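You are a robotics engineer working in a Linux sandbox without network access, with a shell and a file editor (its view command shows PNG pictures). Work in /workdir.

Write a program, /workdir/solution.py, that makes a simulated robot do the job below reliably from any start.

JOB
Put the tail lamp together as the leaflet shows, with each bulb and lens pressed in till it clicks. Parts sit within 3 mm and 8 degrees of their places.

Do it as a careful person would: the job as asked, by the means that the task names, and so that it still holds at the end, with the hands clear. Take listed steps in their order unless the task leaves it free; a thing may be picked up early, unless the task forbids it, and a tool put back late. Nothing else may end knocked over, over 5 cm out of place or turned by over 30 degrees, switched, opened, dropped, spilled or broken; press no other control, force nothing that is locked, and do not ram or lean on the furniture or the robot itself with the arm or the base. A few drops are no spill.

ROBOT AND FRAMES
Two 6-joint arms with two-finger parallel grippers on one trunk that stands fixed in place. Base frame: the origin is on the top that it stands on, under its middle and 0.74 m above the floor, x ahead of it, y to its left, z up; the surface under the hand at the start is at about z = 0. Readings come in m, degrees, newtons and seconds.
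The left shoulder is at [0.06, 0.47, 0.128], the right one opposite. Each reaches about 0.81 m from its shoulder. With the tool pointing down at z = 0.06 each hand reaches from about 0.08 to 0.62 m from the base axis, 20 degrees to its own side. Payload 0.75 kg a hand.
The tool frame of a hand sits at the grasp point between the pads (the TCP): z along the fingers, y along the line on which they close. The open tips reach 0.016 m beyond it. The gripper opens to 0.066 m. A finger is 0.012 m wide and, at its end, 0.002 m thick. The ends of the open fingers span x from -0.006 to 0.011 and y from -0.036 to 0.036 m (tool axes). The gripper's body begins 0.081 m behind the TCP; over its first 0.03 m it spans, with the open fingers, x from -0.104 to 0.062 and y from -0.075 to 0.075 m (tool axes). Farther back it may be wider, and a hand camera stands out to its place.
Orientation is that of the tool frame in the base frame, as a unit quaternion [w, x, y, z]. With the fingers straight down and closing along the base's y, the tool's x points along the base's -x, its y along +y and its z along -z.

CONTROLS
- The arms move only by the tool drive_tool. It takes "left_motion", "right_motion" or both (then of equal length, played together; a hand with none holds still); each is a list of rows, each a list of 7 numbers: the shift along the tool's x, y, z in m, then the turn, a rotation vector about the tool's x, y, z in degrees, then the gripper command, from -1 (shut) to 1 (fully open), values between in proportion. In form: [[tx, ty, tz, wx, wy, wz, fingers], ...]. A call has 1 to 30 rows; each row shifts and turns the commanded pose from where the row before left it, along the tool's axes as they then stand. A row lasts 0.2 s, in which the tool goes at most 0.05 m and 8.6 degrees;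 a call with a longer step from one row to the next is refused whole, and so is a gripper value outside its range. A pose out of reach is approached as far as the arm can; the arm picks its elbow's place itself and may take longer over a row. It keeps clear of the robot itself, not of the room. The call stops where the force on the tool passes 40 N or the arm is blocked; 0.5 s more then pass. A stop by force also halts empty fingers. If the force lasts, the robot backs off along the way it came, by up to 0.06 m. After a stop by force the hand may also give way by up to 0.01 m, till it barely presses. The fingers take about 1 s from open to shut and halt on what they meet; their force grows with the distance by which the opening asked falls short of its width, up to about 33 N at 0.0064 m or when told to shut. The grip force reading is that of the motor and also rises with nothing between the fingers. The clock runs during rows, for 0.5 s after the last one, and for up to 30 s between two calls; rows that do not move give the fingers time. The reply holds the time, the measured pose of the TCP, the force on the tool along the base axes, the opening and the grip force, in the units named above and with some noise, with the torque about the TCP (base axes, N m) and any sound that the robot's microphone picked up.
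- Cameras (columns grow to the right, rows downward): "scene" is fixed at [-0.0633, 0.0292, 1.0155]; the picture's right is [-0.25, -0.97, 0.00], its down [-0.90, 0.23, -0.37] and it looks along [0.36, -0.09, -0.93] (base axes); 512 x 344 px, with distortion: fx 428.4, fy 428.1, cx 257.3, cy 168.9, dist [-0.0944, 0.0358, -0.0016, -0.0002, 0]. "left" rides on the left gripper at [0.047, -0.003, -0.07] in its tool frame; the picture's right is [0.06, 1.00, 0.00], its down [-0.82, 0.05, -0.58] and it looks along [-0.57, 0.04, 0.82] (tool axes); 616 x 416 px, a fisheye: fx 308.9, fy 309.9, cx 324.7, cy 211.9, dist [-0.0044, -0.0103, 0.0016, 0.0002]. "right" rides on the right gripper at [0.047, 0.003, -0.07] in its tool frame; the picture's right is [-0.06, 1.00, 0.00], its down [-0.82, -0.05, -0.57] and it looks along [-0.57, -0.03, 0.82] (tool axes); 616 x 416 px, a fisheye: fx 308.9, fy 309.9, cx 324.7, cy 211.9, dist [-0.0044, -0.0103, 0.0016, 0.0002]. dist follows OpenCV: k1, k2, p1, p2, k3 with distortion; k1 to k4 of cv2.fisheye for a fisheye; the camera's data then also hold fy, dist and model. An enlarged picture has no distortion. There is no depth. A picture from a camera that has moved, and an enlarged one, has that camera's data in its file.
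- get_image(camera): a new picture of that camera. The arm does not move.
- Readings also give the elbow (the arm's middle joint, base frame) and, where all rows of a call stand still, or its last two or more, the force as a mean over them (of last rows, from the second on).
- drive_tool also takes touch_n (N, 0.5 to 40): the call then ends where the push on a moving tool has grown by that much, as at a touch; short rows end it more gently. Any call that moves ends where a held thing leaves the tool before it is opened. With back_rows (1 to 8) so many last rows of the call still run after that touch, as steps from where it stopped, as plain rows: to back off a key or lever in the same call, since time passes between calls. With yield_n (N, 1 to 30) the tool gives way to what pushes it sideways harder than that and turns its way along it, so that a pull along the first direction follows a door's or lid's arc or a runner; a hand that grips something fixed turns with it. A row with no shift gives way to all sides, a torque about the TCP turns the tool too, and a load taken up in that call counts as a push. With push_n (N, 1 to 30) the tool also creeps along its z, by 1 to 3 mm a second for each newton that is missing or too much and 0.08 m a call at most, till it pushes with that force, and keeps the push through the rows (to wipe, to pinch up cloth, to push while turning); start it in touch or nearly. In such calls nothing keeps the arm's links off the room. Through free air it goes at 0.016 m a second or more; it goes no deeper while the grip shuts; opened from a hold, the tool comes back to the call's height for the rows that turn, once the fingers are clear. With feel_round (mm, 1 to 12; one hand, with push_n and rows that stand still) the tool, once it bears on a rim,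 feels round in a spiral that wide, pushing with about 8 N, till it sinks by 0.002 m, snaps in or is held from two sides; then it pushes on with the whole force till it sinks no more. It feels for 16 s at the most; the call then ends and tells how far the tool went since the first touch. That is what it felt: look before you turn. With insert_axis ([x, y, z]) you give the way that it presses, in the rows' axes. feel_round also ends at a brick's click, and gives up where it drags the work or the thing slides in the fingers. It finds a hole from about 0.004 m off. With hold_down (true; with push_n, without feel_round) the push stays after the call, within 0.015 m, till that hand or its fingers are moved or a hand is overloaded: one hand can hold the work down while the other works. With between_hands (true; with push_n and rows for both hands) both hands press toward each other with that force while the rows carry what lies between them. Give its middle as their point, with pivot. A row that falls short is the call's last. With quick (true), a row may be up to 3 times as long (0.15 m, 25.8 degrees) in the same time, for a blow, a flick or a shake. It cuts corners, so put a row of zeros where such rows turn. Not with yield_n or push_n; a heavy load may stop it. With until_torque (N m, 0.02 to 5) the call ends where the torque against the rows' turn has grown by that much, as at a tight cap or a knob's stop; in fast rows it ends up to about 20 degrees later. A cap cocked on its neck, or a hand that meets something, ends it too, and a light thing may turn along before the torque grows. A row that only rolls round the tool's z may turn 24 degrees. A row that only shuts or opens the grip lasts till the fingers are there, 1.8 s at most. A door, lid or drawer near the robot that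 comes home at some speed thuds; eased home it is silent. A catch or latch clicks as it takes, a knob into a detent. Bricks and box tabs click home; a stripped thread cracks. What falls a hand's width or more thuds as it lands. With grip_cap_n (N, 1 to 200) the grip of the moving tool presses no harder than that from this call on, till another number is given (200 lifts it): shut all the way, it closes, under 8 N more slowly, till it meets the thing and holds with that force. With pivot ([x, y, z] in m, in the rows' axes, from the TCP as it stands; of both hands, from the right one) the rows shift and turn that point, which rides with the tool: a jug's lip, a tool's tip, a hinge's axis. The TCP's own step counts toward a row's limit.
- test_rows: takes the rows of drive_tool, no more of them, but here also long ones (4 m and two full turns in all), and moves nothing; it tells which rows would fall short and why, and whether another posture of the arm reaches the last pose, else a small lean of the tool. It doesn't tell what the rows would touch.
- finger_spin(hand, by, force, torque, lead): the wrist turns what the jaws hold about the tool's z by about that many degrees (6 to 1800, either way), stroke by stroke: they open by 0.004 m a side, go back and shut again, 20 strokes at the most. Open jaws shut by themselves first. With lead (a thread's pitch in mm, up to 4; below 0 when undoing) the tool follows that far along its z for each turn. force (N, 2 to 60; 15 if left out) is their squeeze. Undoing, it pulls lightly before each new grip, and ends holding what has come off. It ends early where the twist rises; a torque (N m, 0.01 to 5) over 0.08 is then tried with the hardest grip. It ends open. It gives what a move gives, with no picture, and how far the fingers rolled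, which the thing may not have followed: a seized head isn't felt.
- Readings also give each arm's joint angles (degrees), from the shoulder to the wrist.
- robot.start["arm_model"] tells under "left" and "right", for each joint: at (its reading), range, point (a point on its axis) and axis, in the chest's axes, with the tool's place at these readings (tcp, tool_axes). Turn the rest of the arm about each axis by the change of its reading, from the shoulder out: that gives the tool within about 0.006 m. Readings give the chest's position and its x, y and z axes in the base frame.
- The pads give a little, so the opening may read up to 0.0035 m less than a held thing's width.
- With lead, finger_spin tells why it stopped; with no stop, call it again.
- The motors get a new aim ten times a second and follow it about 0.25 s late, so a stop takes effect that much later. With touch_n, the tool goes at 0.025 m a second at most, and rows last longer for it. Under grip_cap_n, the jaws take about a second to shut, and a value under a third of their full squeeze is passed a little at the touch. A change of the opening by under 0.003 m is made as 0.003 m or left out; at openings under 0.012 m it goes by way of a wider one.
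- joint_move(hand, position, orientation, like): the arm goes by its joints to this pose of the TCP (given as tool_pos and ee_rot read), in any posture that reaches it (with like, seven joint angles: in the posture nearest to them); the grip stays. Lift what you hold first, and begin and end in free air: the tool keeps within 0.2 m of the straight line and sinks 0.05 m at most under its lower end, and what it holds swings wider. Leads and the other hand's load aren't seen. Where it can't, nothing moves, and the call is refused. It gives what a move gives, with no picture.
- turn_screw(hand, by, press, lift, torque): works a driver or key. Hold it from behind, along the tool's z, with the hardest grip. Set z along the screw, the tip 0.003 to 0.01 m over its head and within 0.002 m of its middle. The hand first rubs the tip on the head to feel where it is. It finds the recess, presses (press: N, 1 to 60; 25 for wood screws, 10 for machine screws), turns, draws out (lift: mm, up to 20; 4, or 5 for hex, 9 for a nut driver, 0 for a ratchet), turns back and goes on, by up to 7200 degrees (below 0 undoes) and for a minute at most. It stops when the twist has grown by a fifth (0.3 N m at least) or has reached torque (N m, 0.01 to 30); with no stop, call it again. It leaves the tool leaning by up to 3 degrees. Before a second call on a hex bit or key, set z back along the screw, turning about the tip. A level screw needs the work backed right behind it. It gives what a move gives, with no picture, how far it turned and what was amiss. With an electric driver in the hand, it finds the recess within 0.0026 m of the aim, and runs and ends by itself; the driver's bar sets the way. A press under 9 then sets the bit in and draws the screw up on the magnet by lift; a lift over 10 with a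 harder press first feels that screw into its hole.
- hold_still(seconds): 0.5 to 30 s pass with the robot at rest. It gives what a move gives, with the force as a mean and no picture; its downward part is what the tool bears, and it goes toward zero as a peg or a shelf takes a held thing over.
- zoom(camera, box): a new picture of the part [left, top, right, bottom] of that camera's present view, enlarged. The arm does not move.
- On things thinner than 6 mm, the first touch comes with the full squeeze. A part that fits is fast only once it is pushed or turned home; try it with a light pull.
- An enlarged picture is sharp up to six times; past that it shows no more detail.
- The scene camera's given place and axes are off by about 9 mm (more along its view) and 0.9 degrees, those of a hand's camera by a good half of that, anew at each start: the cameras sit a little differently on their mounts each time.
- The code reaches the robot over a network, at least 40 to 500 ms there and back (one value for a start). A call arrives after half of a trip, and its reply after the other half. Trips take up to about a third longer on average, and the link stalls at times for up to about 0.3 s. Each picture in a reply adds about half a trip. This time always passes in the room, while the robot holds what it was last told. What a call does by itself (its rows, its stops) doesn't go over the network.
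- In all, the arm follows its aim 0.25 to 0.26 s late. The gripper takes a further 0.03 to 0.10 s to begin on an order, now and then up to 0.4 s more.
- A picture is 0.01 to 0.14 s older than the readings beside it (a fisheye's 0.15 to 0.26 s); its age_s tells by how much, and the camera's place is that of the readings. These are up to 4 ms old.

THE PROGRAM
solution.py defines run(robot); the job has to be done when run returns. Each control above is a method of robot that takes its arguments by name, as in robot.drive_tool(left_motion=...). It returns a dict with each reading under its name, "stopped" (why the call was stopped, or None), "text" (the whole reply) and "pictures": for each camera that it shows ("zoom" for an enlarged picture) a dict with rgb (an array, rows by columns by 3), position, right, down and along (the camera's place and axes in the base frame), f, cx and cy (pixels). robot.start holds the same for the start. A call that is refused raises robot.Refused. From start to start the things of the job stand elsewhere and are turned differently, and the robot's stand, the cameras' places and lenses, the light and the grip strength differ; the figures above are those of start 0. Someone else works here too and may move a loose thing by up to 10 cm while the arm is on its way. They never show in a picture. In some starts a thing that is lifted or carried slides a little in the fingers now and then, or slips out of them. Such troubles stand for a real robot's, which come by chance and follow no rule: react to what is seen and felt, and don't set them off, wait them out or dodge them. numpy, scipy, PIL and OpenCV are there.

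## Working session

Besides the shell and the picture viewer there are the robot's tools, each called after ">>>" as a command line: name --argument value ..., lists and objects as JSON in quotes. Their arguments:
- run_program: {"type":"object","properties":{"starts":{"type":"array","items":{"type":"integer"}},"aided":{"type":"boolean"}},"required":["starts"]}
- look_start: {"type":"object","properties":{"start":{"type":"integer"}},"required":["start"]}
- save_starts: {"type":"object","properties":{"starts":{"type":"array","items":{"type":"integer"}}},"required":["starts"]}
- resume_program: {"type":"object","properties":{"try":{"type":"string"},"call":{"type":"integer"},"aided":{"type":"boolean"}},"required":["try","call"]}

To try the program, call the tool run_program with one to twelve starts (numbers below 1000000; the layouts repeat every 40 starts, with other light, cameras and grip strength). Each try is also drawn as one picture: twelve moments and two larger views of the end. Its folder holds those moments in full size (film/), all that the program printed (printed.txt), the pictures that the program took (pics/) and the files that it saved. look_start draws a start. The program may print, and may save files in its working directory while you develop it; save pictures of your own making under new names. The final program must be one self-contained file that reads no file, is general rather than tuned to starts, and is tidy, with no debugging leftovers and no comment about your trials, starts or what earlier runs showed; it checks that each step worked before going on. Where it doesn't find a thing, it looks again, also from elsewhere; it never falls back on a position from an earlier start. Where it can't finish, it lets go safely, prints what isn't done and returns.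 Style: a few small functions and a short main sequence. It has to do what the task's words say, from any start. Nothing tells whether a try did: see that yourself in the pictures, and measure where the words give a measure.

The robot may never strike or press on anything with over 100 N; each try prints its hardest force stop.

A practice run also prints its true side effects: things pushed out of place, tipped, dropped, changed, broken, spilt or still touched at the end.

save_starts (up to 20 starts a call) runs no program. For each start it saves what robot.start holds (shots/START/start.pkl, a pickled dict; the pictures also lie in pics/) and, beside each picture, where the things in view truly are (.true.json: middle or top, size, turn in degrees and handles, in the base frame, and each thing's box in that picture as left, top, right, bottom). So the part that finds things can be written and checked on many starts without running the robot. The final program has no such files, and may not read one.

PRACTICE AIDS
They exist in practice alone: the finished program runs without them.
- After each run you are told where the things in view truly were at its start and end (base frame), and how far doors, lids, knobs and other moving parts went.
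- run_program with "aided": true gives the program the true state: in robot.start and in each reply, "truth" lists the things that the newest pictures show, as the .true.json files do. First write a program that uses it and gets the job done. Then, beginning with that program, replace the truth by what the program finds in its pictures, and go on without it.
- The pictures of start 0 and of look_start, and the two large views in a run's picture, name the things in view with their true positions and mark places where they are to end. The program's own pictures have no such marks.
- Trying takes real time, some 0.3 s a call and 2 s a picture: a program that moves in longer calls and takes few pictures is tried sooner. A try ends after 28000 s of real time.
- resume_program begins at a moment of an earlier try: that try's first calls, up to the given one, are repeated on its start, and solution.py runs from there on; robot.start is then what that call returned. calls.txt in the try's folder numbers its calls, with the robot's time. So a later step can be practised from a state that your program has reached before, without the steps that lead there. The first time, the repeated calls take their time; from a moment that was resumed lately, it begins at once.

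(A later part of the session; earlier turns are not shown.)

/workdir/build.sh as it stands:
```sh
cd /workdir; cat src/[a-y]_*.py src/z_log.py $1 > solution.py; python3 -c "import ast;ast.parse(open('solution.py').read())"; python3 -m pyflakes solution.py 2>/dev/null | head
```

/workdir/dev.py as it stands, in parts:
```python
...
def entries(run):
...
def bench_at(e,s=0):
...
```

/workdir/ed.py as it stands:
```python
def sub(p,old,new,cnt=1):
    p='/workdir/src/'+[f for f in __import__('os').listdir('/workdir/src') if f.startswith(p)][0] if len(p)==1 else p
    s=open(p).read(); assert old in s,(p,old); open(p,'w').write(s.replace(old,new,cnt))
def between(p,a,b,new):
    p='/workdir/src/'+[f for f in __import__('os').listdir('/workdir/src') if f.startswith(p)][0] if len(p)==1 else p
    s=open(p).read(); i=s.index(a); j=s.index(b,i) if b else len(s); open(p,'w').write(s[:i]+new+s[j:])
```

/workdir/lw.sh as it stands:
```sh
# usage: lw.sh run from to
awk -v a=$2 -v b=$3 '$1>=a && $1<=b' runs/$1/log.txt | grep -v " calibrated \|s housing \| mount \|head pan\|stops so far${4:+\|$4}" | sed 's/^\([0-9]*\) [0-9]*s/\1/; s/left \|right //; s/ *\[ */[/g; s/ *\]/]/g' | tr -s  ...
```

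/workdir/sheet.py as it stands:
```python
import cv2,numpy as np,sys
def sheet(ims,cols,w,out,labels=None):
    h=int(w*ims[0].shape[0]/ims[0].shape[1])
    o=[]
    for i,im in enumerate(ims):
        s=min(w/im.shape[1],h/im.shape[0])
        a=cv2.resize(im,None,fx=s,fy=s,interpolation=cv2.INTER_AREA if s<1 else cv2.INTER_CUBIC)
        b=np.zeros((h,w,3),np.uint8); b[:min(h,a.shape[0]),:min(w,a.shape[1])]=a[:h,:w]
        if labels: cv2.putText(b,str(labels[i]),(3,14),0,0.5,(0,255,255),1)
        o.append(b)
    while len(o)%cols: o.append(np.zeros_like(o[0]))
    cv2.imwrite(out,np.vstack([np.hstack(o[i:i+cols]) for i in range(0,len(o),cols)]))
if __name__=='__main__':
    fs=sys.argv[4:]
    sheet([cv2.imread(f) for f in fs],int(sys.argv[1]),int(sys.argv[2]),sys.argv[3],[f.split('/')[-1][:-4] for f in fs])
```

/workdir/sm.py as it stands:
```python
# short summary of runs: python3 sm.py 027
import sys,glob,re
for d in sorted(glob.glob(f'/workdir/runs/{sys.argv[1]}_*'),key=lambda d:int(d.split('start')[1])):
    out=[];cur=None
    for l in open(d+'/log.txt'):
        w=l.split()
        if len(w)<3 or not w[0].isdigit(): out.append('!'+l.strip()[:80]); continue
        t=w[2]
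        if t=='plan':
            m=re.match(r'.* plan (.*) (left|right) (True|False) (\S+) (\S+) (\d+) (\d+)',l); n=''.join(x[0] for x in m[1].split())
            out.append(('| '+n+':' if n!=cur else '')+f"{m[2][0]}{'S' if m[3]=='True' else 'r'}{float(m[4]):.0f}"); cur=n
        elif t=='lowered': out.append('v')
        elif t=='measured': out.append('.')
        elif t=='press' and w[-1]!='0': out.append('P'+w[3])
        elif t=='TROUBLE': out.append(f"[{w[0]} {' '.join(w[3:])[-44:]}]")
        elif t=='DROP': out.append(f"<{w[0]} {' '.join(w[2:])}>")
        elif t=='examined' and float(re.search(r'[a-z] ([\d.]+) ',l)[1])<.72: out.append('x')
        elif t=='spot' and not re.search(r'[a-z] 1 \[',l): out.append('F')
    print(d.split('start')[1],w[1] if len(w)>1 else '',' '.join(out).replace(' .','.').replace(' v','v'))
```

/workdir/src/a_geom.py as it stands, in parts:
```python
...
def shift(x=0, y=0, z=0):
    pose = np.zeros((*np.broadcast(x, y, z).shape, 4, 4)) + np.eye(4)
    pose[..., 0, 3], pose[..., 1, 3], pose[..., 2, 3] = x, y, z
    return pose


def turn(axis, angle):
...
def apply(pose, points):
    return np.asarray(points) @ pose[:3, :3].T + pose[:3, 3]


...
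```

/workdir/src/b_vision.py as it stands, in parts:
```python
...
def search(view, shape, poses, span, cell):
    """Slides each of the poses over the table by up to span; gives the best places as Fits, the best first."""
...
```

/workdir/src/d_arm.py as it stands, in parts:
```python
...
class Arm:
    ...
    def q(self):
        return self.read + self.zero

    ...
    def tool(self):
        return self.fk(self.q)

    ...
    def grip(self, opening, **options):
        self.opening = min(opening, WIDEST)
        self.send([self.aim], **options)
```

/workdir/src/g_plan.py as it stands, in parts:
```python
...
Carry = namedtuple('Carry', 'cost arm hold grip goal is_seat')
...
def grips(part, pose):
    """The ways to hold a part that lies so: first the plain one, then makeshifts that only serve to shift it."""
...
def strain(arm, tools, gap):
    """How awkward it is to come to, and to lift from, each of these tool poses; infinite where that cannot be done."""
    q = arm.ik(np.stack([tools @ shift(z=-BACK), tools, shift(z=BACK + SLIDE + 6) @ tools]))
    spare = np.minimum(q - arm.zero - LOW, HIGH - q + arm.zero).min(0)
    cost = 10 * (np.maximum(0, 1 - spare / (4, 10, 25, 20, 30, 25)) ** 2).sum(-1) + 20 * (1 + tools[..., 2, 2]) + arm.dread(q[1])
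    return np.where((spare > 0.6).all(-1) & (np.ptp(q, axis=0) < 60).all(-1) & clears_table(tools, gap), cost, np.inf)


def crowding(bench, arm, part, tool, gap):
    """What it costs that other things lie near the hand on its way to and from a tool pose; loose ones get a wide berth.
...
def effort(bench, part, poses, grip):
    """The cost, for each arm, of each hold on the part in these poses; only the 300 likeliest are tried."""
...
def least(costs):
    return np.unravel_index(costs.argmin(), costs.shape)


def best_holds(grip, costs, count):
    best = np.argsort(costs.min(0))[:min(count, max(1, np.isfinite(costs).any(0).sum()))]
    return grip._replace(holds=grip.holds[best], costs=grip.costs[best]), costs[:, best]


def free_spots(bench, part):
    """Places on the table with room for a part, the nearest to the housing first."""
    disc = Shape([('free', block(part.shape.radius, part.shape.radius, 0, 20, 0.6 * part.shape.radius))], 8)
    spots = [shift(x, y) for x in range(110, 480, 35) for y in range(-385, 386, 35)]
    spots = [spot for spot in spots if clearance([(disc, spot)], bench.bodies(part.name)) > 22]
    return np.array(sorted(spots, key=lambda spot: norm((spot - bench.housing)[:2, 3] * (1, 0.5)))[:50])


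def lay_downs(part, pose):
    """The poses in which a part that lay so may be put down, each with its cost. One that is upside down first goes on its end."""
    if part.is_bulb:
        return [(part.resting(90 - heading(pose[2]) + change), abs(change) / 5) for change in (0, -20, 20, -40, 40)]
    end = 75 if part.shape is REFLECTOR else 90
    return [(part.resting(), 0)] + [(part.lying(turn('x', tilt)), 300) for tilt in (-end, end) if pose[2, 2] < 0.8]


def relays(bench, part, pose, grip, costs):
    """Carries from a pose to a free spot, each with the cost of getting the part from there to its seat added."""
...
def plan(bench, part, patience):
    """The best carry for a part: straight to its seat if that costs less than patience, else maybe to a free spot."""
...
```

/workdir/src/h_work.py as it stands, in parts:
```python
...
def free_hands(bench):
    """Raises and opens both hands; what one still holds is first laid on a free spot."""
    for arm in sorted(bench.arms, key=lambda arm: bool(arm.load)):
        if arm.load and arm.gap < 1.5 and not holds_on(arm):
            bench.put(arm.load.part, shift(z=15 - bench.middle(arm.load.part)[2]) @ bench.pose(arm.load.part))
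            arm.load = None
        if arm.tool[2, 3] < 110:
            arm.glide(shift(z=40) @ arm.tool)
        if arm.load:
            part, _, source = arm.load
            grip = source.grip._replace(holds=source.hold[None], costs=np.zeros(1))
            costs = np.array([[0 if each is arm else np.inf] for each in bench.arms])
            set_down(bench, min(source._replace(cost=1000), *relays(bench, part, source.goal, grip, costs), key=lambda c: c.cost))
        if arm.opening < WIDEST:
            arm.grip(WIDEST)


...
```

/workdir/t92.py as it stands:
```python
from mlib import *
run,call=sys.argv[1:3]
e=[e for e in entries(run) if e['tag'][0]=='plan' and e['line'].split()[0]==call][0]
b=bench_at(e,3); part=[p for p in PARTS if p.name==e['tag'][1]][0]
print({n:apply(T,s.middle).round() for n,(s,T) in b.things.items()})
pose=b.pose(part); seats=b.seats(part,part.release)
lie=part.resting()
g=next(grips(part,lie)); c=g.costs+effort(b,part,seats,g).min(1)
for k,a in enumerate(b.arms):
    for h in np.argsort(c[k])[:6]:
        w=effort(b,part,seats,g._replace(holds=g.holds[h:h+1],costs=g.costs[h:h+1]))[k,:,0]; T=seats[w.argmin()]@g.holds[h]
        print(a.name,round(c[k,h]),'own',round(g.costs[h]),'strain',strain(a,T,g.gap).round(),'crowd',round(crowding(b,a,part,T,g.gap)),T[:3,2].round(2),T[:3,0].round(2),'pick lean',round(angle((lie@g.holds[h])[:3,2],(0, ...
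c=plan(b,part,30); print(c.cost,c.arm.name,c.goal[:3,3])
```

```bash
cd /workdir && sed -i "s/round(c\[k,h\])/c[k,h].round()/; s/round(crowding(b,a,part,T,g.gap))/np.round(crowding(b,a,part,T,g.gap))/" t92.py && python3 t92.py 036_start29 314
```

```text
{'housing': array([268., -22.,  17.]), 'leaflet': array([538., -32., 132.]), 'wall': array([828.,   0., 450.]), 'rack': array([181., 224.,  10.]), 'stop lens': array([ 318., -237.,   22.]), 'reflector': array([268., -22.,  34.]), 'left indicator lens': array([ 195., -261.,   19.]), 'right indicator lens': array([ 160., -340.,   19.]), 'stop bulb': array([268., -22.,  43.]), 'left amber bulb': array([269.,  67.,  39.]), 'right amber bulb': array([389., -71.,   8.])}
left 7.0 own 4 strain 4.0 crowd 0.0 [-0.01 -0.57 -0.82] [-0.01 -0.82  0.57] pick lean 55
left 10.0 own 4 strain 5.0 crowd 1.0 [-0.01 -0.64 -0.77] [-0.01 -0.77  0.64] pick lean 50
left 62.0 own 4 strain 7.0 crowd 51.0 [-0.01 -0.71 -0.71] [-0.01 -0.71  0.71] pick lean 45
left inf own 10 strain inf crowd 0.0 [ 0.15 -0.4  -0.91] [ 0.31 -0.85  0.42] pick lean 67
left inf own 7 strain 21.0 crowd inf [ 0.1  -0.96 -0.26] [-0.03  0.26 -0.97] pick lean 17
left inf own 7 strain inf crowd inf [ 0.1  -0.93 -0.34] [ 0.04 -0.34  0.94] pick lean 21
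right 9.0 own 4 strain 5.0 crowd 0.0 [ 0.01  0.57 -0.82] [0.01 0.82 0.57] pick lean 55
right 10.0 own 2 strain 8.0 crowd 0.0 [ 0.01  0.77 -0.64] [-0.01 -0.64 -0.77] pick lean 40
right 12.0 own 4 strain 8.0 crowd 0.0 [ 0.01  0.77 -0.64] [-0.01 -0.64 -0.77] pick lean 40
right 12.0 own 10 strain 2.0 crowd 0.0 [-0.15  0.4  -0.91] [-0.31  0.85  0.42] pick lean 67
right 29.0 own 4 strain 6.0 crowd 19.0 [ 0.01  0.64 -0.77] [0.01 0.77 0.64] pick lean 50
right 55.0 own 4 strain 9.0 crowd 43.0 [ 0.01  0.82 -0.57] [-0.01 -0.57 -0.82] pick lean 35
189.0176619145554 right [ 98.92 -85.25  11.99]
```

```bash
cd /workdir && python3 - <<'E'
from ed import *
between('g',"def relays(","def plan(",'''def relays(bench, part, pose, grip, costs):
    """Carries from a pose to a free spot, each with the cost of getting the part from there to its seat added."""
    spots, seats, best = free_spots(bench, part), bench.seats(part, part.release), np.inf
    for lie, extra in lay_downs(part, pose):
        poses = (spots[:, None] @ turn('z', range(0, 360, 24)) @ lie).reshape(-1, 4, 4)
        goals = shift(z=0.5 + min(extra, 8) / 2) @ poses
        onward = next(grips(part, lie))
        onward, onward_costs = best_holds(onward, onward.costs + effort(bench, part, seats, onward).min(1), 30)
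        detour = extra + sum(norm((poses - end)[:, None, :2, 3], axis=2) for end in (pose, seats[0])) / 150
        there = costs[:, None] + detour + np.array([strain(arm, goals[:, None] @ grip.holds, grip.gap) for arm in bench.arms])
        away = onward_costs[:, None] + np.array([strain(arm, poses[:, None] @ onward.holds, onward.gap) for arm in bench.arms])
        hopeless = 200 + norm((poses - seats[0])[:, :2, 3], axis=1)
        at_best = there.min((0, 2)) + np.minimum(away.min((0, 2)), hopeless)
        for n in (n for n in np.argsort(at_best)[:150] if at_best[n] < best):
            (a, g), (b, h) = least(there[:, n]), least(away[:, n])
            rest = min(hopeless[n], away[b, n, h] + crowding(bench, bench.arms[b], part, poses[n] @ onward.holds[h], onward.gap))
            cost = there[a, n, g] + crowding(bench, bench.arms[a], part, goals[n] @ grip.holds[g], grip.gap) + rest
            best = min(best, cost)
            yield Carry(cost, bench.arms[a], grip.holds[g], grip, goals[n], False)


''')
E
sed -n '/^def relays/,/^def plan/p' src/g_plan.py | tail -8; time python3 t92.py 036_start29 314 | tail -1
```

```text
            (a, g), (b, h) = least(there[:, n]), least(away[:, n])
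            rest = min(hopeless[n], away[b, n, h] + crowding(bench, bench.arms[b], part, poses[n] @ onward.holds[h], onward.gap))
            cost = there[a, n, g] + crowding(bench, bench.arms[a], part, goals[n] @ grip.holds[g], grip.gap) + rest
            best = min(best, cost)
            yield Carry(cost, bench.arms[a], grip.holds[g], grip, goals[n], False)


def plan(bench, part, patience):
29.241129818652304 right [ 320.   -296.15    7.99]
real	0m5.907s
user	0m5.659s
sys	0m0.238s
```

```bash
cd /workdir && python3 - <<'E'
from ed import *
sub('g','''        for n in (n for n in np.argsort(at_best)[:150] if at_best[n] < best):
''','''        for n in np.argsort(at_best)[:150]:
            if at_best[n] >= best:
                break
''')
sub('h',"min(source._replace(cost=1000), *relays(bench, part, source.goal, grip, costs), key=lambda c: c.cost)","min([source._replace(cost=1000), *relays(bench, part, source.goal, grip, costs)], key=lambda c: c.cost)")
E
time python3 t73.py '036_*,035_*,037_*' > /tmp/plan_all.txt; python3 - <<'E'
import re
n=0
for l in open('/tmp/plan_all.txt'):
    m=re.search(r'was ..(\d+) now ..(\d+)',l); n+=1
    if not m or int(m[2])>int(m[1])+9 or int(m[2])>50 or int(l.split()[-1][:-1])>9: print(l[:125].rstrip())
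print(n)
E
```

```text
6:15 125 stop bulb    was rr53 now rr69 gap 32 lean 35>35 at [-1.  6. 27.] room 6.9 lat 21.3 8s
6:15 302 right amber  was lr50 now lr54 gap 48 lean 20>0 at [ 1.  3. 19.] room 2.2 lat 3.0 8s
5:35 357 right amber  was lr54 now lr54 gap 48 lean 25>15 at [-4.  0. 19.] room 7.3 lat 5.7 4s
7:1030 215 left amber b was lS23 now lr33 gap 27 lean 15>15 at [-0. -3. 25.] room 11.2 lat 21.3 4s
7:1030 430 stop lens    was rr340 now rr343 gap 66 lean 30>60 at [ 7.  4. 23.] room 13.4 lat 65.7 2s
7:1032 250 right amber  was lS23 now lr37 gap 27 lean 25>25 at [-0. -4. 24.] room 23.4 lat 33.6 4s
7:1036 251 right amber  was lS21 now lr31 gap 27 lean 5>5 at [-0.  5. 25.] room 30.0 lat 46.7 5s
250
real	5m27.196s
user	10m38.356s
sys	0m7.829s
```

```bash
cd /workdir && sh build.sh && rm -rf old/src_040 && cp -r src old/src_040 && tail -3 solution.py
```

```text
    import traceback
    try: _run(robot)
    except Exception as e: TEXT.write(traceback.format_exc()); TEXT.flush(); print('CRASH',repr(e)[:100])
```

>>> run_program --starts '[2010,2014,2021,2030,2029,2015,2034,2035,2026,2003,2031,2016]'

```text
start 2010: the program ran to its end; ended at 1238 s after 540 calls; force stops 0; side effects: none; picture: runs/040_start2010/film.png
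truly, at the start (base frame, m): lamp reflector middle [0.37, 0.295, 0.013], turned -40.0 degrees; stop bulb middle [0.072, 0.106, 0.013], turned 152.0 degrees; amber bulb middle [0.193, 0.06, 0.008], turned 114.0 degrees; amber bulb middle [0.265, 0.356, 0.008], turned 80.0 degrees; stop lens middle [0.337, -0.192, 0.023], turned 29.0 degrees; indicator lens middle [0.128, -0.025, 0.02], turned -85.0 degrees; indicator lens middle [0.056, -0.264, 0.02], turned -178.0 degrees; leaflet middle [0.576, 0.111, 0.133], turned -92.0 degrees
truly, at the end (base frame, m): lamp reflector middle [0.315, 0.03, 0.033], turned -90.0 degrees; stop bulb middle [0.315, 0.03, 0.043], turned 90.0 degrees; amber bulb middle [0.315, -0.058, 0.039], turned -90.0 degrees; amber bulb middle [0.315, 0.118, 0.039], turned 88.0 degrees; stop lens middle [0.315, 0.03, 0.049], turned 90.0 degrees; indicator lens middle [0.315, 0.118, 0.046], turned 90.0 degrees; indicator lens middle [0.315, -0.058, 0.046], turned 90.0 degrees; leaflet middle [0.576, 0.111, 0.133], turned -92.0 degrees

start 2014: the program ran to its end; ended at 1268 s after 548 calls; force stops 0; side effects: none; picture: runs/040_start2014/film.png
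truly, at the start (base frame, m): lamp reflector middle [0.136, 0.246, 0.013], turned -64.0 degrees; stop bulb middle [0.169, 0.085, 0.013], turned -59.0 degrees; amber bulb middle [0.409, 0.057, 0.008], turned 3.0 degrees; amber bulb middle [0.307, 0.218, 0.008], turned -74.0 degrees; stop lens middle [0.298, -0.222, 0.023], turned 143.0 degrees; indicator lens middle [0.433, -0.318, 0.02], turned -78.0 degrees; indicator lens middle [0.166, -0.335, 0.02], turned -154.0 degrees; leaflet middle [0.562, 0.103, 0.133], turned -95.0 degrees
truly, at the end (base frame, m): lamp reflector middle [0.315, 0.03, 0.033], turned -89.0 degrees; stop bulb middle [0.315, 0.03, 0.043], turned 90.0 degrees; amber bulb middle [0.315, -0.058, 0.039], turned 90.0 degrees; amber bulb middle [0.315, 0.118, 0.039], turned 90.0 degrees; stop lens middle [0.315, 0.03, 0.049], turned -90.0 degrees; indicator lens middle [0.315, 0.118, 0.046], turned -90.0 degrees; indicator lens middle [0.315, -0.058, 0.046], turned 90.0 degrees; leaflet middle [0.562, 0.103, 0.133], turned -95.0 degrees

start 2021: the program ran to its end; ended at 1322 s after 587 calls; force stops 0; side effects: none; picture: runs/040_start2021/film.png
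truly, at the start (base frame, m): lamp reflector middle [0.013, 0.169, 0.013], turned 106.0 degrees; stop bulb middle [0.259, 0.417, 0.013], turned 115.0 degrees; amber bulb middle [0.28, 0.246, 0.007], turned 77.0 degrees; amber bulb middle [0.231, 0.356, 0.015], turned 50.0 degrees; stop lens middle [0.384, -0.205, 0.023], turned -138.0 degrees; indicator lens middle [0.172, -0.053, 0.02], turned -82.0 degrees; indicator lens middle [0.167, -0.146, 0.02], turned -119.0 degrees; leaflet middle [0.567, 0.019, 0.133], turned -89.0 degrees
truly, at the end (base frame, m): stop bulb middle [0.315, 0.03, 0.043], turned -89.0 degrees; amber bulb middle [0.315, -0.058, 0.039], turned 90.0 degrees; amber bulb middle [0.315, 0.118, 0.039], turned -90.0 degrees; stop lens middle [0.315, 0.03, 0.049], turned 90.0 degrees; indicator lens middle [0.315, 0.118, 0.046], turned -90.0 degrees; indicator lens middle [0.315, -0.058, 0.046], turned 90.0 degrees

start 2030: the program ran to its end; ended at 1193 s after 478 calls; force stops 0; side effects: none; picture: runs/040_start2030/film.png
truly, at the start (base frame, m): lamp reflector middle [0.318, 0.239, 0.013], turned -14.0 degrees; stop bulb middle [0.052, 0.285, 0.013], turned -102.0 degrees; amber bulb middle [0.157, 0.04, 0.008], turned 130.0 degrees; amber bulb middle [0.146, -0.099, 0.008], turned -134.0 degrees; stop lens middle [0.292, -0.275, 0.023], turned 56.0 degrees; indicator lens middle [-0.016, -0.246, 0.02], turned 173.0 degrees; indicator lens middle [0.034, -0.122, 0.02], turned 104.0 degrees; leaflet middle [0.504, -0.072, 0.133], turned -94.0 degrees
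truly, at the end (base frame, m): lamp reflector middle [0.264, -0.02, 0.033], turned -90.0 degrees; amber bulb middle [0.265, 0.068, 0.039], turned 90.0 degrees; amber bulb middle [0.265, -0.108, 0.039], turned -90.0 degrees; stop lens middle [0.265, -0.02, 0.049], turned 90.0 degrees; indicator lens middle [0.265, -0.108, 0.046], turned 90.0 degrees; indicator lens middle [0.265, 0.068, 0.046], turned -90.0 degrees

start 2029: the program ran to its end; ended at 1041 s after 452 calls; force stops 0; side effects: none; picture: runs/040_start2029/film.png
truly, at the start (base frame, m): lamp reflector middle [0.301, 0.288, 0.013], turned -161.0 degrees; stop bulb middle [0.098, 0.292, 0.013], turned -162.0 degrees; amber bulb middle [0.057, 0.222, 0.008], turned 168.0 degrees; amber bulb middle [0.388, -0.068, 0.008], turned -90.0 degrees; stop lens middle [0.319, -0.234, 0.023], turned 172.0 degrees; indicator lens middle [0.162, -0.34, 0.02], turned -84.0 degrees; indicator lens middle [0.196, -0.26, 0.02], turned 91.0 degrees; leaflet middle [0.527, -0.031, 0.133], turned -90.0 degrees
truly, at the end (base frame, m): lamp reflector middle [0.265, -0.02, 0.033], turned 90.0 degrees; stop bulb middle [0.265, -0.02, 0.043], turned 91.0 degrees; amber bulb middle [0.265, -0.108, 0.039], turned -90.0 degrees; stop lens middle [0.265, -0.02, 0.049], turned 90.0 degrees; indicator lens middle [0.265, -0.108, 0.046], turned -90.0 degrees; indicator lens middle [0.265, 0.068, 0.046], turned 90.0 degrees

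start 2015: the program ran to its end; ended at 1466 s after 528 calls; force stops 0; side effects: none; picture: runs/040_start2015/film.png
truly, at the start (base frame, m): lamp reflector middle [0.319, 0.164, 0.013], turned -113.0 degrees; stop bulb middle [0.089, -0.012, 0.013], turned -50.0 degrees; amber bulb middle [0.147, -0.006, 0.008], turned 108.0 degrees; amber bulb middle [0.201, 0.381, 0.008], turned 35.0 degrees; stop lens middle [0.32, -0.137, 0.023], turned 99.0 degrees; indicator lens middle [0.189, -0.367, 0.02], turned 50.0 degrees; indicator lens middle [0.065, -0.143, 0.02], turned -61.0 degrees; leaflet middle [0.474, -0.07, 0.133], turned -90.0 degrees
truly, at the end (base frame, m): lamp reflector middle [0.215, -0.07, 0.033], turned -90.0 degrees; amber bulb middle [0.215, -0.158, 0.039], turned 90.0 degrees; amber bulb middle [0.215, 0.018, 0.039], turned 90.0 degrees; stop lens middle [0.215, -0.07, 0.049], turned -90.0 degrees; indicator lens middle [0.215, -0.158, 0.046], turned 90.0 degrees; indicator lens middle [0.215, 0.018, 0.046], turned -90.0 degrees

start 2034: the program ran to its end; ended at 1366 s after 591 calls; force stops 0; side effects: none; picture: runs/040_start2034/film.png
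truly, at the start (base frame, m): lamp reflector middle [0.348, 0.21, 0.013], turned 51.0 degrees; amber bulb middle [0.321, 0.044, 0.013], turned -25.0 degrees; amber bulb middle [0.271, 0.116, 0.018], turned 135.0 degrees; stop lens middle [0.28, -0.239, 0.023], turned -33.0 degrees; indicator lens middle [0.367, -0.085, 0.02], turned 105.0 degrees; indicator lens middle [0.113, -0.201, 0.02], turned -140.0 degrees; leaflet middle [0.524, -0.02, 0.133], turned -90.0 degrees
truly, at the end (base frame, m): lamp reflector middle [0.265, -0.02, 0.033], turned -90.0 degrees; amber bulb middle [0.265, -0.108, 0.039], turned 90.0 degrees; amber bulb middle [0.265, 0.068, 0.039], turned 90.0 degrees; stop lens middle [0.265, -0.02, 0.049], turned -90.0 degrees; indicator lens middle [0.265, 0.068, 0.046], turned 90.0 degrees; indicator lens middle [0.265, -0.108, 0.046], turned 90.0 degrees

start 2035: the program ran to its end; ended at 1187 s after 484 calls; force stops 0; side effects: none; picture: runs/040_start2035/film.png
truly, at the start (base frame, m): lamp reflector middle [0.232, 0.256, 0.013], turned -110.0 degrees; stop bulb middle [0.305, 0.127, 0.013], turned 96.0 degrees; amber bulb middle [0.074, 0.197, 0.007], turned 170.0 degrees; amber bulb middle [0.108, 0.305, 0.016], turned 81.0 degrees; stop lens middle [0.271, -0.328, 0.023], turned -163.0 degrees; indicator lens middle [0.273, -0.23, 0.02], turned -85.0 degrees; indicator lens middle [0.098, -0.285, 0.02], turned -123.0 degrees; leaflet middle [0.477, -0.088, 0.133], turned -88.0 degrees
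truly, at the end (base frame, m): lamp reflector middle [0.215, 0.03, 0.033], turned 90.0 degrees; stop bulb middle [0.215, 0.03, 0.043], turned 90.0 degrees; amber bulb middle [0.215, 0.118, 0.039], turned 90.0 degrees; stop lens middle [0.215, 0.03, 0.049], turned -90.0 degrees; indicator lens middle [0.215, 0.118, 0.046], turned -90.0 degrees; indicator lens middle [0.215, -0.058, 0.046], turned -90.0 degrees; leaflet middle [0.477, -0.088, 0.133], turned -88.0 degrees

start 2026: the program ran to its end; ended at 1230 s after 546 calls; force stops 1, the hardest at 40 N; side effects: none; picture: runs/040_start2026/film.png
truly, at the start (base frame, m): lamp reflector middle [0.318, 0.236, 0.013], turned 9.0 degrees; stop bulb middle [0.048, 0.112, 0.013], turned -67.0 degrees; amber bulb middle [0.342, -0.016, 0.008], turned 89.0 degrees; amber bulb middle [0.117, 0.144, 0.008], turned 139.0 degrees; stop lens middle [0.315, -0.329, 0.023], turned 79.0 degrees; indicator lens middle [0.235, -0.195, 0.02], turned -68.0 degrees; indicator lens middle [0.073, -0.153, 0.02], turned -157.0 degrees; leaflet middle [0.478, -0.024, 0.133], turned -91.0 degrees
truly, at the end (base frame, m): lamp reflector middle [0.215, 0.03, 0.033], turned -90.0 degrees; amber bulb middle [0.215, -0.058, 0.039], turned -90.0 degrees; stop lens middle [0.215, 0.03, 0.049], turned -90.0 degrees; indicator lens middle [0.215, -0.058, 0.046], turned -90.0 degrees; indicator lens middle [0.215, 0.118, 0.046], turned 90.0 degrees

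start 2003: the program ran to its end; ended at 1162 s after 510 calls; force stops 0; side effects: none; picture: runs/040_start2003/film.png
truly, at the start (base frame, m): lamp reflector middle [0.322, 0.253, 0.013], turned -108.0 degrees; stop bulb middle [0.119, 0.071, 0.013], turned -80.0 degrees; amber bulb middle [0.117, 0.315, 0.008], turned -167.0 degrees; amber bulb middle [0.38, 0.039, 0.008], turned -137.0 degrees; stop lens middle [0.131, -0.113, 0.023], turned 82.0 degrees; indicator lens middle [0.318, -0.264, 0.02], turned 22.0 degrees; indicator lens middle [0.185, -0.362, 0.02], turned -116.0 degrees; leaflet middle [0.528, -0.009, 0.133], turned -89.0 degrees
truly, at the end (base frame, m): lamp reflector middle [0.265, -0.02, 0.033], turned 90.0 degrees; stop bulb middle [0.265, -0.02, 0.043], turned 90.0 degrees; amber bulb middle [0.265, 0.068, 0.039], turned 90.0 degrees; amber bulb middle [0.265, -0.108, 0.039], turned 90.0 degrees; stop lens middle [0.265, -0.02, 0.049], turned 90.0 degrees; indicator lens middle [0.265, 0.068, 0.046], turned 90.0 degrees; indicator lens middle [0.265, -0.108, 0.046], turned -90.0 degrees

start 2031: the program ran to its end; ended at 1609 s after 675 calls; force stops 0; side effects: none; picture: runs/040_start2031/film.png
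truly, at the start (base frame, m): lamp reflector middle [0.223, 0.177, 0.013], turned 138.0 degrees; stop bulb middle [0.315, 0.084, 0.013], turned 158.0 degrees; amber bulb middle [0.33, 0.007, 0.008], turned 50.0 degrees; stop lens middle [0.322, -0.101, 0.023], turned 90.0 degrees; indicator lens middle [0.022, -0.152, 0.02], turned -176.0 degrees; indicator lens middle [0.31, -0.256, 0.02], turned 9.0 degrees; leaflet middle [0.474, -0.07, 0.133], turned -90.0 degrees
truly, at the end (base frame, m): lamp reflector middle [0.215, -0.07, 0.033], turned 90.0 degrees; stop bulb middle [0.215, -0.07, 0.043], turned 90.0 degrees; amber bulb middle [0.215, -0.158, 0.039], turned -89.0 degrees; stop lens middle [0.215, -0.07, 0.049], turned 90.0 degrees; indicator lens middle [0.215, 0.018, 0.046], turned 90.0 degrees; indicator lens middle [0.215, -0.158, 0.046], turned 90.0 degrees; leaflet middle [0.474, -0.07, 0.133], turned -90.0 degrees

start 2016: the program ran to its end; ended at 1258 s after 545 calls; force stops 0; side effects: none; picture: runs/040_start2016/film.png
truly, at the start (base frame, m): lamp reflector middle [0.374, 0.242, 0.013], turned 17.0 degrees; stop bulb middle [0.413, -0.01, 0.013], turned 82.0 degrees; amber bulb middle [0.328, 0.33, 0.008], turned -13.0 degrees; amber bulb middle [0.125, 0.279, 0.008], turned -86.0 degrees; stop lens middle [0.411, -0.295, 0.023], turned 93.0 degrees; indicator lens middle [0.263, -0.22, 0.02], turned 83.0 degrees; indicator lens middle [0.17, -0.313, 0.02], turned -108.0 degrees; leaflet middle [0.564, 0.014, 0.133], turned -92.0 degrees
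truly, at the end (base frame, m): lamp reflector middle [0.315, 0.03, 0.033], turned -91.0 degrees; stop bulb middle [0.315, 0.03, 0.043], turned -90.0 degrees; amber bulb middle [0.315, 0.118, 0.039], turned 90.0 degrees; amber bulb middle [0.315, -0.058, 0.039], turned -90.0 degrees; stop lens middle [0.315, 0.03, 0.049], turned -90.0 degrees; indicator lens middle [0.315, 0.118, 0.046], turned -90.0 degrees; indicator lens middle [0.315, -0.058, 0.046], turned 90.0 degrees
```

```bash
cd /workdir && python3 sm.py 040; grep -h "TROUBLE\|CRASH\|Traceback" runs/040_*/log.txt | cut -c1-150 | head -40; cat runs/040_*/printed.txt | head
```

```text
2003 1156s | r:lS2.....v. | sb:lS31....v. P16 | lab:lS22.....v. P16 | rab:lr30 lS32...v. P16 | sl:rr12 rS1......v. P24 | lil:rS1...v. P24 | ril:rS2...v. P24
2010 1231s | r:lS2......v. | sb:lS29....v. P20 | lab:lr40 lS16...v. P16 | rab:lr31 lr34 rS23...v. P16 | sl:rS1......v. P24 | lil:rr8 lS0...v. P24 | ril:rS3...v. P24
2014 1261s x | r:lS2...v. | sb:lr25 lS23....v. P20 | lab:lS22...v. P16 | rab:rr33 rS28...v. [317 right amber bulb something is in the way] F rS0.....v. P16 | sl:rS1......v. P24 | lil:rS5.....v. P20 | ril:rS1...v. P24
2015 1458s | r:lS8......v. | sb:rr52 rS19...v. P20 | lab:lr46 lS36...v. P16 | rab:lr53 lS21...v. P16 | sl:rS0 [382 stop lens the fingers missed the stop lens] rS4...v. P24 | lil:rS26...v. P24 | ril:rS2...v. P24
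2016 1251s x x x | r:lS2...v. | sb:rS21...v. P20 | lab:lS25....v. P16 | rab:lr31 rr28 rr30 rS20...v. P16 | sl:rS0......v. P24 | lil:rS5....v. P24 | ril:rS1....v. P24
2021 1315s x x x x x x x x x | r:lr24 lS2...v. | sb:lS20 [230 stop bulb the stop bulb is not where it was] lS38...v. P16 | lab:lr43 rS24....v. P16 | rab:lr28 lS20......v. P16 | sl:rS0...v. P24 | lil:rS7.....v. P20 | ril:rS0...v. P24
2026 1230s x x x x x x x | r:lS2...v. | sb:lr45 rS19 [245 ; the commanded pose is now the measured one] rS20...v. P20 | lab:lS27...v. P16 | rab:rS21.....v. P16 | sl:rS1...v. P24 | lil:rS8.....v. P20 | ril:rS0...v. P20
2029 1034s | r:lS2...v. | sb:lS21...v. P20 | lab:lS18....v. P16 | rab:rr30 rS26....v. P16 | sl:rS0...v. P24 | lil:rS1.....v. P20 | ril:rS3...v. P24
2030 1186s | r:lS2...v. | sb:lr42 rS18...v. P16 | lab:lS23.....v. P16 | rab:rr32 rS21...v. P20 | sl:rS0...v. P24 | lil:rr18 rS1...v. P24 | ril:rS15...v. P20
2031 1603s | r:lS4...v. | sb:lr24 lS18....v. P16 | lab:lr46 lS18... [252 ft amber bulb sits too far askew in the hand] lS17.....v. P20 | rab:lr31 lS38... [383 ht amber bulb sits too far askew in the hand] rS20...v. P16 | sl:rS0....v. P20 F | lil:rS27...v. P20 | ril:rS0...v. P20
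2034 1359s | r:lS2......v. | sb:lS19...v. P20 | lab:lr46 lS17...v. P16 | rab:lr31 lS18...v. P16 | sl:rS0......v. P24 | lil:rS1...v. P24 | ril:rS3...v. P24
2035 1180s | r:lS2...v. | sb:lS21...v. P16 | lab:lr47 lS20...v. P16 | rab:lr49 lr30 rS20...v. P16 | sl:rS1...v. P24 | lil:rS5....v. P20 | ril:rS4 [437 the right indicator lens is not where it was] rS6...v. P20
317 775s TROUBLE right amber bulb something is in the way
382 1104s TROUBLE stop lens the fingers missed the stop lens
230 521s TROUBLE stop bulb the stop bulb is not where it was
245 558s TROUBLE stop bulb stopped in row 12 (right hand): the force on the tool passed its limit at 40 N (the readings are from after the stop); the 
252 661s TROUBLE left amber bulb the left amber bulb sits too far askew in the hand
383 976s TROUBLE right amber bulb the right amber bulb sits too far askew in the hand
437 1090s TROUBLE right indicator lens the right indicator lens is not where it was
```

```bash
cd /workdir && W=200 sh lw.sh 040_start2026 222 262 "trued\|knocked"; echo; W=200 sh lw.sh 040_start2014 305 335 "trued\|knocked"; echo;  W=200 sh lw.sh 040_start2015 368 395 "trued\|knocked"
```

```text
222 gripped stop bulb 45.2 17.8[0.8 -0.8 0.8 0.1 0.2 -0.1]
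239 spot stop bulb 1[(0.82, 4), (0.4, 107)]
242 examined stop bulb 0.8 0[318.2 137.5 14.1][-0.2 1. 0.]
242 plan stop bulb True 19.37 26 35 55[213.9 31.4 25.]
245 TROUBLE stop bulb stopped in row 12 (hand): the force on the tool passed its limit at 40 N (the readings are from after the stop); the commanded pose is now the measured one
250 spot stop bulb 1[(0.79, 2), (0.44, 103)]
253 examined stop bulb 0.81 0[317.3 138.1 13.9][-0.2 1. 0.]
253 plan stop bulb True 20.46 26 35 55[213.9 31.4 25.]
258 pregrasp stop bulb 0.89 0.83[0.6 0.8 -0.8 0. -0.1 -0.]
262 gripped stop bulb 24.1 19.3[-0.8 -0.2 -2. 0.2 -0.3 0.2]

306 measured amber bulb 0.86[-0.2 0.1 -1.6 0. -0. 1.5][-1. -87.7 51.7 0.2 -0.1 1.5]
312 measured amber bulb 0.82[0. 0.5 0.5 -0. -0. -1.5][0. -87.6 34.9 -0. -0.1 -1.7]
313 lowered[-10.5, -13.1, -2.3][-0.3 -0.4 -1.6]
315 measured amber bulb 0.85[0.1 -0.9 0.1 0. 0. -0.][0.6 -88.5 21.6 -0.1 -0.6 -0.]
317 TROUBLE amber bulb something is in the way
325 spot amber bulb 1[(0.44, 34), (0.41, 34)]
328 spot amber bulb 5[(0.78, 4), (0.6, 72), (0.6, 89), (0.56, 71), (0.52, 10)]
332 examined amber bulb 0.88 0[312.5 -58.7 41.5][0. -0. 1.]
332 plan amber bulb right True 0.06 15 1 0[312.4 -58.6 23.5]
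335 pregrasp amber bulb 0.9 0.81[0.5 -0.5 -0.8 -1.6 -0.4 -0.6]

371 spot stop lens 1[(0.97, 2)]
372 examined stop lens 0.93 0.1[309.5 -136.2 23.4][0. -0. 1.]
372 plan stop lens True 0.0 57 0 0[204.1 -69.9 27.3]
375 pregrasp stop lens 0.62 0.75[0.2 -2.6 0.3 -0.1 -0.1 -0.2]
380 gripped stop lens 0.0 24.4[2.3 -0.1 -0.8 -0. 0.1 0.1]
382 TROUBLE stop lens the fingers missed the stop lens
385 spot stop lens 1[(0.76, 80)]
387 spot stop lens 1[(0.88, 8)]
388 examined stop lens 0.93 0.1[325.7 -208.2 23.5][-0. -0. 1.]
388 plan stop lens True 4.36 57 15 15[204.1 -69.9 27.3]
391 pregrasp stop lens 0.95 0.93[-0.3 -0.2 -0.1 0. -0. 0.]
```

```bash
cd /workdir && W=200 sh lw.sh 040_start2031 228 262 "trued"; echo; W=200 sh lw.sh 040_start2031 360 390 "trued"; cat t88.py
```

```text
228 spot amber bulb 1[(0.88, 5)]
231 examined amber bulb 0.96 0[214.1 144.2 7.9][0.3 1. 0.]
231 plan amber bulb left True 18.08 15 40 50[225.1 16.2 23.5]
234 pregrasp amber bulb 0.87 0.72[1.1 -0.8 -0.8 0.9 -0.2 -0.4]
239 gripped amber bulb 13.8 17.8[-0.5 -0. -0.3 0. 0.1 0.1]
245 knocked 0.87 0.87
245 measured amber bulb 0.87[0.5 1. 0.6 0. -0. 24.][3.9 89.2 70.7 -0.1 -0.4 24.7]
249 knocked 0.68 0.77
249 measured amber bulb 0.77[0.8 -0.2 1.5 -1.1 3.3 6.5][2.2 87.1 53.5 -1.3 3.1 6.6]
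252 knocked 0.71 0.77
252 measured amber bulb 0.71[0.4 -0.1 0. -0. 0. 19.5][1.1 89.4 51.2 0.2 -0.1 19.7]
252 TROUBLE amber bulb the left amber bulb sits too far askew in the hand

363 pregrasp amber bulb 0.95 0.8[-1.5 0.3 -1.7 0.8 0.9 -1.5]
367 gripped amber bulb 13.8 17.4[-0.2 -0.1 -0.3 0.1 -0. -0.3]
373 knocked 0.88 0.9
373 measured amber bulb 0.88[0.4 -0.4 -1.6 0. -0. 3.][-3. -86.5 70.2 1.5 -0.7 -178.6]
377 knocked 0.82 0.82
377 measured amber bulb 0.82[0.8 0.9 1.1 0. -0. 0.][1.5 -87.7 54.8 0.2 0.3 -179.6]
383 knocked 0.82 0.8
383 measured amber bulb 0.82[-0.4 -0.1 -0.3 -0. -0. 4.5][1.4 -87. 35.3 0.2 -0.2 -175.5]
383 TROUBLE amber bulb the right amber bulb sits too far askew in the hand
from mlib import *
np.set_printoptions(precision=2,suppress=True,linewidth=200)
f=open(f'runs/{sys.argv[1]}/log.pkl','rb'); L=[]
while True:
    try: L.append(pickle.load(f))
    except EOFError: break
for e in L:
    c=int(e['line'].split()[0])
    if e['tag'][0]=='moved' and int(sys.argv[2])<=c<=int(sys.argv[3]):
        a=Arm.__new__(Arm); a.side=1 if e['tag'][1]=='left' else -1
        print(c,e['tag'][1:],'goal',e['goal'],'err',e['read']-e['goal'],'drag',e['drag']+np.zeros(6),'tip',((a.fk(e['read'])-a.fk(e['goal']))@(0,0,16,1))[:3].round(1))
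```

```bash
cd /workdir && python3 t88.py 040_start2026 238 252; sed -n '241,248p' runs/040_start2026/calls.txt | cut -c1-400; ls runs/040_start2026 runs/040_start2026/pics | head -20; python3 - <<'E'
from mlib import *
for e in entries('040_start2026'):
    if e['line'].split()[0] in('242','245') :
        b=bench_at(e,3); print(e['line'][:300]); print([(a.q.round(),a.tool[:3,3].round(),a.zero.round(1)) for a in b.arms])
print({n:apply(T,s.middle).round() for n,(s,T) in b.things.items()})
E
```

```text
238 ('left', 0) goal [40.49 22.96 77.7  17.97 91.13 57.5 ] err [-0.09 -0.04  0.07 -0.22  0.04  0.03] drag [-1.  1. -1.  1.  1. -1.] tip [ 0.6  1.4 -0.2]
241 ('left', 0) goal [ 64.45   7.19 109.77 -20.36  56.65  78.93] err [ 0.35  0.11 -0.4  -0.16  0.24  0.36] drag [ 1. -1.  1. -1. -1.  1.] tip [-0.8 -2.4  1.4]
243 ('left', 0) goal [  4.4  -14.76  89.93   1.48  90.18   2.8 ] err [ 0.03 -0.18 -0.07  0.01 -0.28 -0.14] drag [-1. -1. -1.  1.  1. -1.] tip [ 0.6 -0.2  1.7]
247 ('right', 0) goal [  5.81 -14.4   89.84  -3.08  89.88   5.4 ] err [-0.16 -0.72  0.21 -0.01  0.03 -0.04] drag [-1. -1.  1. -1.  1.  1.] tip [-2.7 -1.3  2.9]
249 ('left', 0) goal [42.76 26.55 72.32 15.14 96.12 45.83] err [ 0.13  0.17 -0.01  0.03  0.22 -0.26] drag [ 1.  1. -1.  1.  1.  1.] tip [-1.4 -0.2 -0.9]
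252 ('left', 0) goal [ 64.37   7.24 109.7  -20.34  56.64  78.85] err [ 0.15  0.06 -0.26 -0.29  0.04  0.04] drag [ 1. -1.  1. -1. -1.  1.] tip [ 0.6 -1.6  1.2]
241 544.9 s drive_tool
242 545.0 s zoom
243 554.2 s drive_tool
244 555.0 s joint_move
245 557.8 s drive_tool
246 558.6 s joint_move
247 565.0 s drive_tool
248 565.9 s joint_move
runs/040_start2026:
calls.txt
film
film.png
log.pkl
log.txt
pics
printed.txt
solution.py

runs/040_start2026/pics:
000_left.json
000_left.png
000_right.json
000_right.png
000_scene.json
000_scene.png
003_zoom.json
003_zoom.png
007_zoom.json
242 545s examined stop bulb 0.8 0 [318.2 137.5  14.1] [-0.2  1.   0. ]
[(array([ 65.,   7., 109., -22.,  57.,  76.]), array([281., 138.,  97.]), array([ 0.6, -0.2,  0.1, -1.5, -0.2, -2.8])), (array([  5., -15.,  90.,   0.,  90.,   0.]), array([ 380., -441.,  320.]), array([-0.8, -0.6,  0.2,  3.1,  0.1, -5.4]))]
242 545s plan stop bulb right True 19.37 26 35 55 [213.9  31.4  25. ]
[(array([ 65.,   7., 109., -22.,  57.,  76.]), array([281., 138.,  97.]), array([ 0.6, -0.2,  0.1, -1.5, -0.2, -2.8])), (array([  5., -15.,  90.,   0.,  90.,   0.]), array([ 380., -441.,  320.]), array([-0.8, -0.6,  0.2,  3.1,  0.1, -5.4]))]
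245 558s told drive_tool ['stops so far: 1, the hardest at 40 N', 'stopped in row 12 (right hand): the force on the tool passed its limit at 40 N (the readings are from after the stop); the commanded pose is now the measured one']
[(array([  5., -15.,  90.,   0.,  90.,  -0.]), array([381., 442., 320.]), array([ 0.6, -0.2,  0.1, -1.5, -0.2, -2.8])), (array([  5., -15.,  90.,  -0.,  90.,   0.]), array([ 380., -441.,  320.]), array([-0.8, -0.6,  0.2,  3.1,  0.1, -5.4]))]
245 558s TROUBLE stop bulb stopped in row 12 (right hand): the force on the tool passed its limit at 40 N (the readings are from after the stop); the commanded pose is now the measured one
[(array([  5., -15.,  90.,   0.,  90.,  -0.]), array([381., 442., 320.]), array([ 0.6, -0.2,  0.1, -1.5, -0.2, -2.8])), (array([ 35.,  16.,  78.,  14.,  64., -26.]), array([ 454., -136.,  203.]), array([-0.8, -0.6,  0.2,  3.1,  0.1, -5.4]))]
{'housing': array([214.,  31.,  17.]), 'leaflet': array([ 502., -113.,  132.]), 'wall': array([792.,   0., 450.]), 'rack': array([123., 276.,  10.]), 'stop lens': array([ 314., -326.,   24.]), 'reflector': array([214.,  31.,  34.]), 'left indicator lens': array([  73., -152.,   18.]), 'right indicator lens': array([ 234., -193.,   19.]), 'stop bulb': array([318., 138.,  14.]), 'left amber bulb': array([116., 145.,   8.]), 'right amber bulb': array([342., -14.,   9.])}
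```

```bash
cd /workdir && grep "fixture leaflet" runs/03[5-7]_*/log.txt runs/040_*/log.txt | sed 's/runs.//; s/.log.txt:[0-9]* [0-9]*s fixture leaflet//' | tr -s ' ' | cut -c1-90; grep -n "def closeup" -A14 dev.py; grep -n "def overlay\|def draw" -A10 dev.py | head -30
```

```text
035_start0 0.9027615 [-10.3 1.6 0.5 0. 0.1 -0.3] [574.3 13.6]
035_start1 0.48828134 [ 1.1 -4. -0. -0.1 0.1 0.1] [551. 13.8]
035_start2 0.26723024 [ 0.1 -6.5 0.3 0.1 -0. -0. ] [588.4 66.1]
035_start26 0.33924285 [-0.6 9.5 1.1 -0.1 -0. -2.6] [480.8 -15.2]
035_start3 0.3034964 [-1.2 4.5 1.2 0.2 -0.3 0.3] [541.1 -1.4]
035_start34 0.281933 [ 2. -1.5 -0.7 -0. 0. 0.3] [534.6 -30.4]
035_start35 0.17732652 [16. 29.4 0.2 0.1 -0.1 6.4] [464.3 -49.2]
035_start38 0.30717632 [-10. 1.4 1.7 0. -0.1 0.2] [489. 60.6]
035_start4 0.34124273 [ -2.6 -10.5 -0.1 -0.1 0. 4.2] [477.5 -21. ]
035_start5 0.30719358 [ 2.2 0.1 1.8 0.2 -0.1 -0. ] [584.4 37.7]
035_start6 0.2884531 [ 1.2 -2.7 1.7 -0.2 -0.1 1.6] [579.4 41.6]
035_start9 0.2884803 [ 6. 3.4 0.1 -0.4 -0.1 -0.5] [546.3 -17. ]
036_start11 0.9368312 [-1.3 0.3 0.9 0. 0.1 0.3] [578. 14.2]
036_start12 0.90688056 [-4.1 -0.3 0.4 0.1 0.1 0.2] [570.5 27.7]
036_start13 0.3425695 [-8.6 2.9 0.9 0.1 -0.1 -0.4] [568.7 5.1]
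036_start15 0.771524 [ 1. 1.4 1. 0. -0. -0.1] [465.7 -71.9]
036_start16 0.39304522 [-1.1 -6.7 2.5 -0.1 -0.1 -0.6] [557.8 11.3]
036_start17 0.34256974 [-1.4 2.3 0.4 0. 0. -0.4] [478.3 6.8]
036_start18 0.19562116 [-0.6 4.8 -0.3 -0.4 -0. -0.4] [574.3 53.7]
036_start19 0.45553854 [ 7.9 6.3 0.7 0.1 -0.1 0.3] [487.7 -22.8]
036_start20 0.7773289 [-2.6 0.6 -0.5 0. 0.1 0.1] [572.3 -32.3]
036_start29 0.3078702 [ 3.4 2.1 0.9 -0.1 0. 1.6] [537.9 -31.9]
036_start7 0.53299445 [-7.5 -0.2 0.8 -0.1 -0. -0.1] [509.7 -47.1]
036_start8 0.6872639 [ 4.5 -0.1 0.7 -0. -0.1 0.1] [554.3 -51.1]
037_start1022 0.62470466 [-2.7 -2.7 0.5 -0.2 -0.2 -0.3] [474.6 -91.3]
037_start1023 0.34733525 [ 0.9 0. 0.5 -0. 0. 0.3] [496.4 25.3]
037_start1024 0.31758654 [12.1 5.1 2.5 -0. -0.3 -0.1] [593.6 32.6]
037_start1025 0.47261673 [-14.1 -14.7 -0.3 -0. 0. 16.5] [563.9 -65.9]
037_start1028 0.30991492 [-5.1 3. 2. 0.1 -0. 0.3] [567.5 51.7]
037_start1030 0.5833015 [ 4.9 0.6 0.5 -0. -0.1 0.4] [510. -72.]
037_start1031 0.54989225 [-4.9 7. 0.8 0.5 -0.1 1. ] [492.8 -68. ]
037_start1032 0.21496835 [ 0.9 1.8 0.4 -0.2 -0.1 -0.6] [523.7 -34.9]
037_start1033 0.315544 [-0.8 -1. 1.1 -0.2 0. 0. ] [582.9 137.1]
037_start1036 0.9060252 [-5.5 3.2 0.1 0.1 0.1 0. ] [570.7 25.7]
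037_start1037 0.30664045 [-6.6 6.2 1.5 -0. -0.1 -4.8] [575.2 80.5]
037_start1039 0.6039711 [ 8.8 -2.9 -0.5 -0.3 -0. 0.1] [526. -67.7]
040_start2003 0.36616528 [ 6.9 3.9 0.1 -0. 0. -0.3] [538.6 -2.9]
040_start2010 0.3640386 [-1.5 -4.1 0.6 -0. 0. 0.2] [574.6 112.3]
040_start2014 0.44157192 [ 6.3 -9.3 -0.4 -0. -0. 0.1] [570.4 91.4]
040_start2015 0.7677164 [ 8.5 -2.7 1.4 -0.1 -0.2 0.2] [473.6 -72.5]
040_start2016 0.3322634 [ 6.4 5.7 1.7 -0.1 -0.1 0.3] [567.6 18.7]
040_start2021 0.4462495 [ 6. 4.6 1. -0.2 -0.1 0.2] [568.4 22.6]
040_start2026 0.35218856 [-26.6 31.3 0.4 0.1 0. -2.9] [ 502.2 -113.3]
040_start2029 0.52023876 [-1.5 -0.5 0.1 0. 0.1 3.3] [541.7 -27.8]
040_start2030 0.60032666 [10. -5.4 -0.8 -0.2 0.1 -0.2] [508.8 -79.7]
040_start2031 0.5372869 [-3.6 -1.8 0.4 0.3 -0. -0.2] [495.2 -71.7]
040_start2034 0.605326 [-29.4 -18.6 -0. 0. 0.1 0.3] [536.4 -22.1]
040_start2035 0.70584553 [2.9 0.1 0. 0. 0.1 0. ] [482.7 -86. ]
75:def closeup(v,S,pose,size=400,margin=8,others=()):
76-    p=apply(pose,S.middle); c=v.project(p); r=v.scale(p)*(S.radius+margin); k=size/2/r
77-    M=np.array([[k,0,size/2-c[0]*k],[0,k,size/2-c[1]*k]])
78-    im=cv2.warpAffine((255*(v.rgb[...,::-1]/255)**.8).astype(np.uint8),M,(size,size),flags=cv2.INTER_CUBIC)
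79-    i,s,ch=outline(v,S,pose,others)
80-    for q,kk in zip(v.project(apply(pose,S.points[i])),ch): cv2.circle(im,tuple(((M@np.r_[q,1])*8).round().astype(int)),8,(0,255,0) if kk.any() else (255,0,255),-1,cv2.LINE_AA,3)
81-    return im
82-def bench_at(e,s=0):
83-    class R: pass
84-    r=R(); r.start=pickle.load(open(f'/workdir/shots/{s}/start.pkl','rb')); b=Bench(r); NS['log']=lambda *a,**k:None
85-    SH={'wall':WALL,'housing':HOUSING,'rack':RACK,'leaflet':LEAFLET,**{p.name:p.shape for p in PARTS}}
86-    b.things={n:(SH[n],T) for n,T in e['things'].items()}
87-    for k,(a,(q,gap)) in enumerate(zip(b.arms,e['arms'])):
88-        if 'zeros' in e: a.zero=e['zeros'][k]; a.mount=e['mounts'][k]
89-        a.read=q-a.zero; a.gap=gap; a.adrift=False
13:def draw(view,shape,pose,others=(),img=None,scale=1,col=(0,255,0),gamma=.75):
14-    if img is None: img=cv2.resize((255*(view.rgb[...,::-1]/255)**gamma).astype(np.uint8),None,fx=scale,fy=scale,interpolation=cv2.INTER_CUBIC)
15-    i,s,c=outline(view,shape,pose,others)
16-    for p,k in zip(view.project(apply(pose,shape.points[i])),c): cv2.circle(img,tuple((((p+.5)*scale-.5)*8).round().astype(int)),8,col if k.any() else (255,0,255),-1,cv2.LINE_AA,3)
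17-    return img
18-from collections import namedtuple as _nt
19-_M=_nt('M','index goal normal weight')
20-def match1(w,S,T,o,reach):
21-    m=match(w,S,T,o,reach); k=np.arange(len(m.index)),(np.sqrt(m.weight)*np.exp(-2*(m.offset/reach)**2)).argmax(1) if len(m.index) else np.zeros(0,int)
22-    return _M(m.index,m.pixels+m.normal*(m.offset[k]/(m.normal**2).sum(1))[:,None],m.normal,m.weight[k])
23-def with_arms(e):
```

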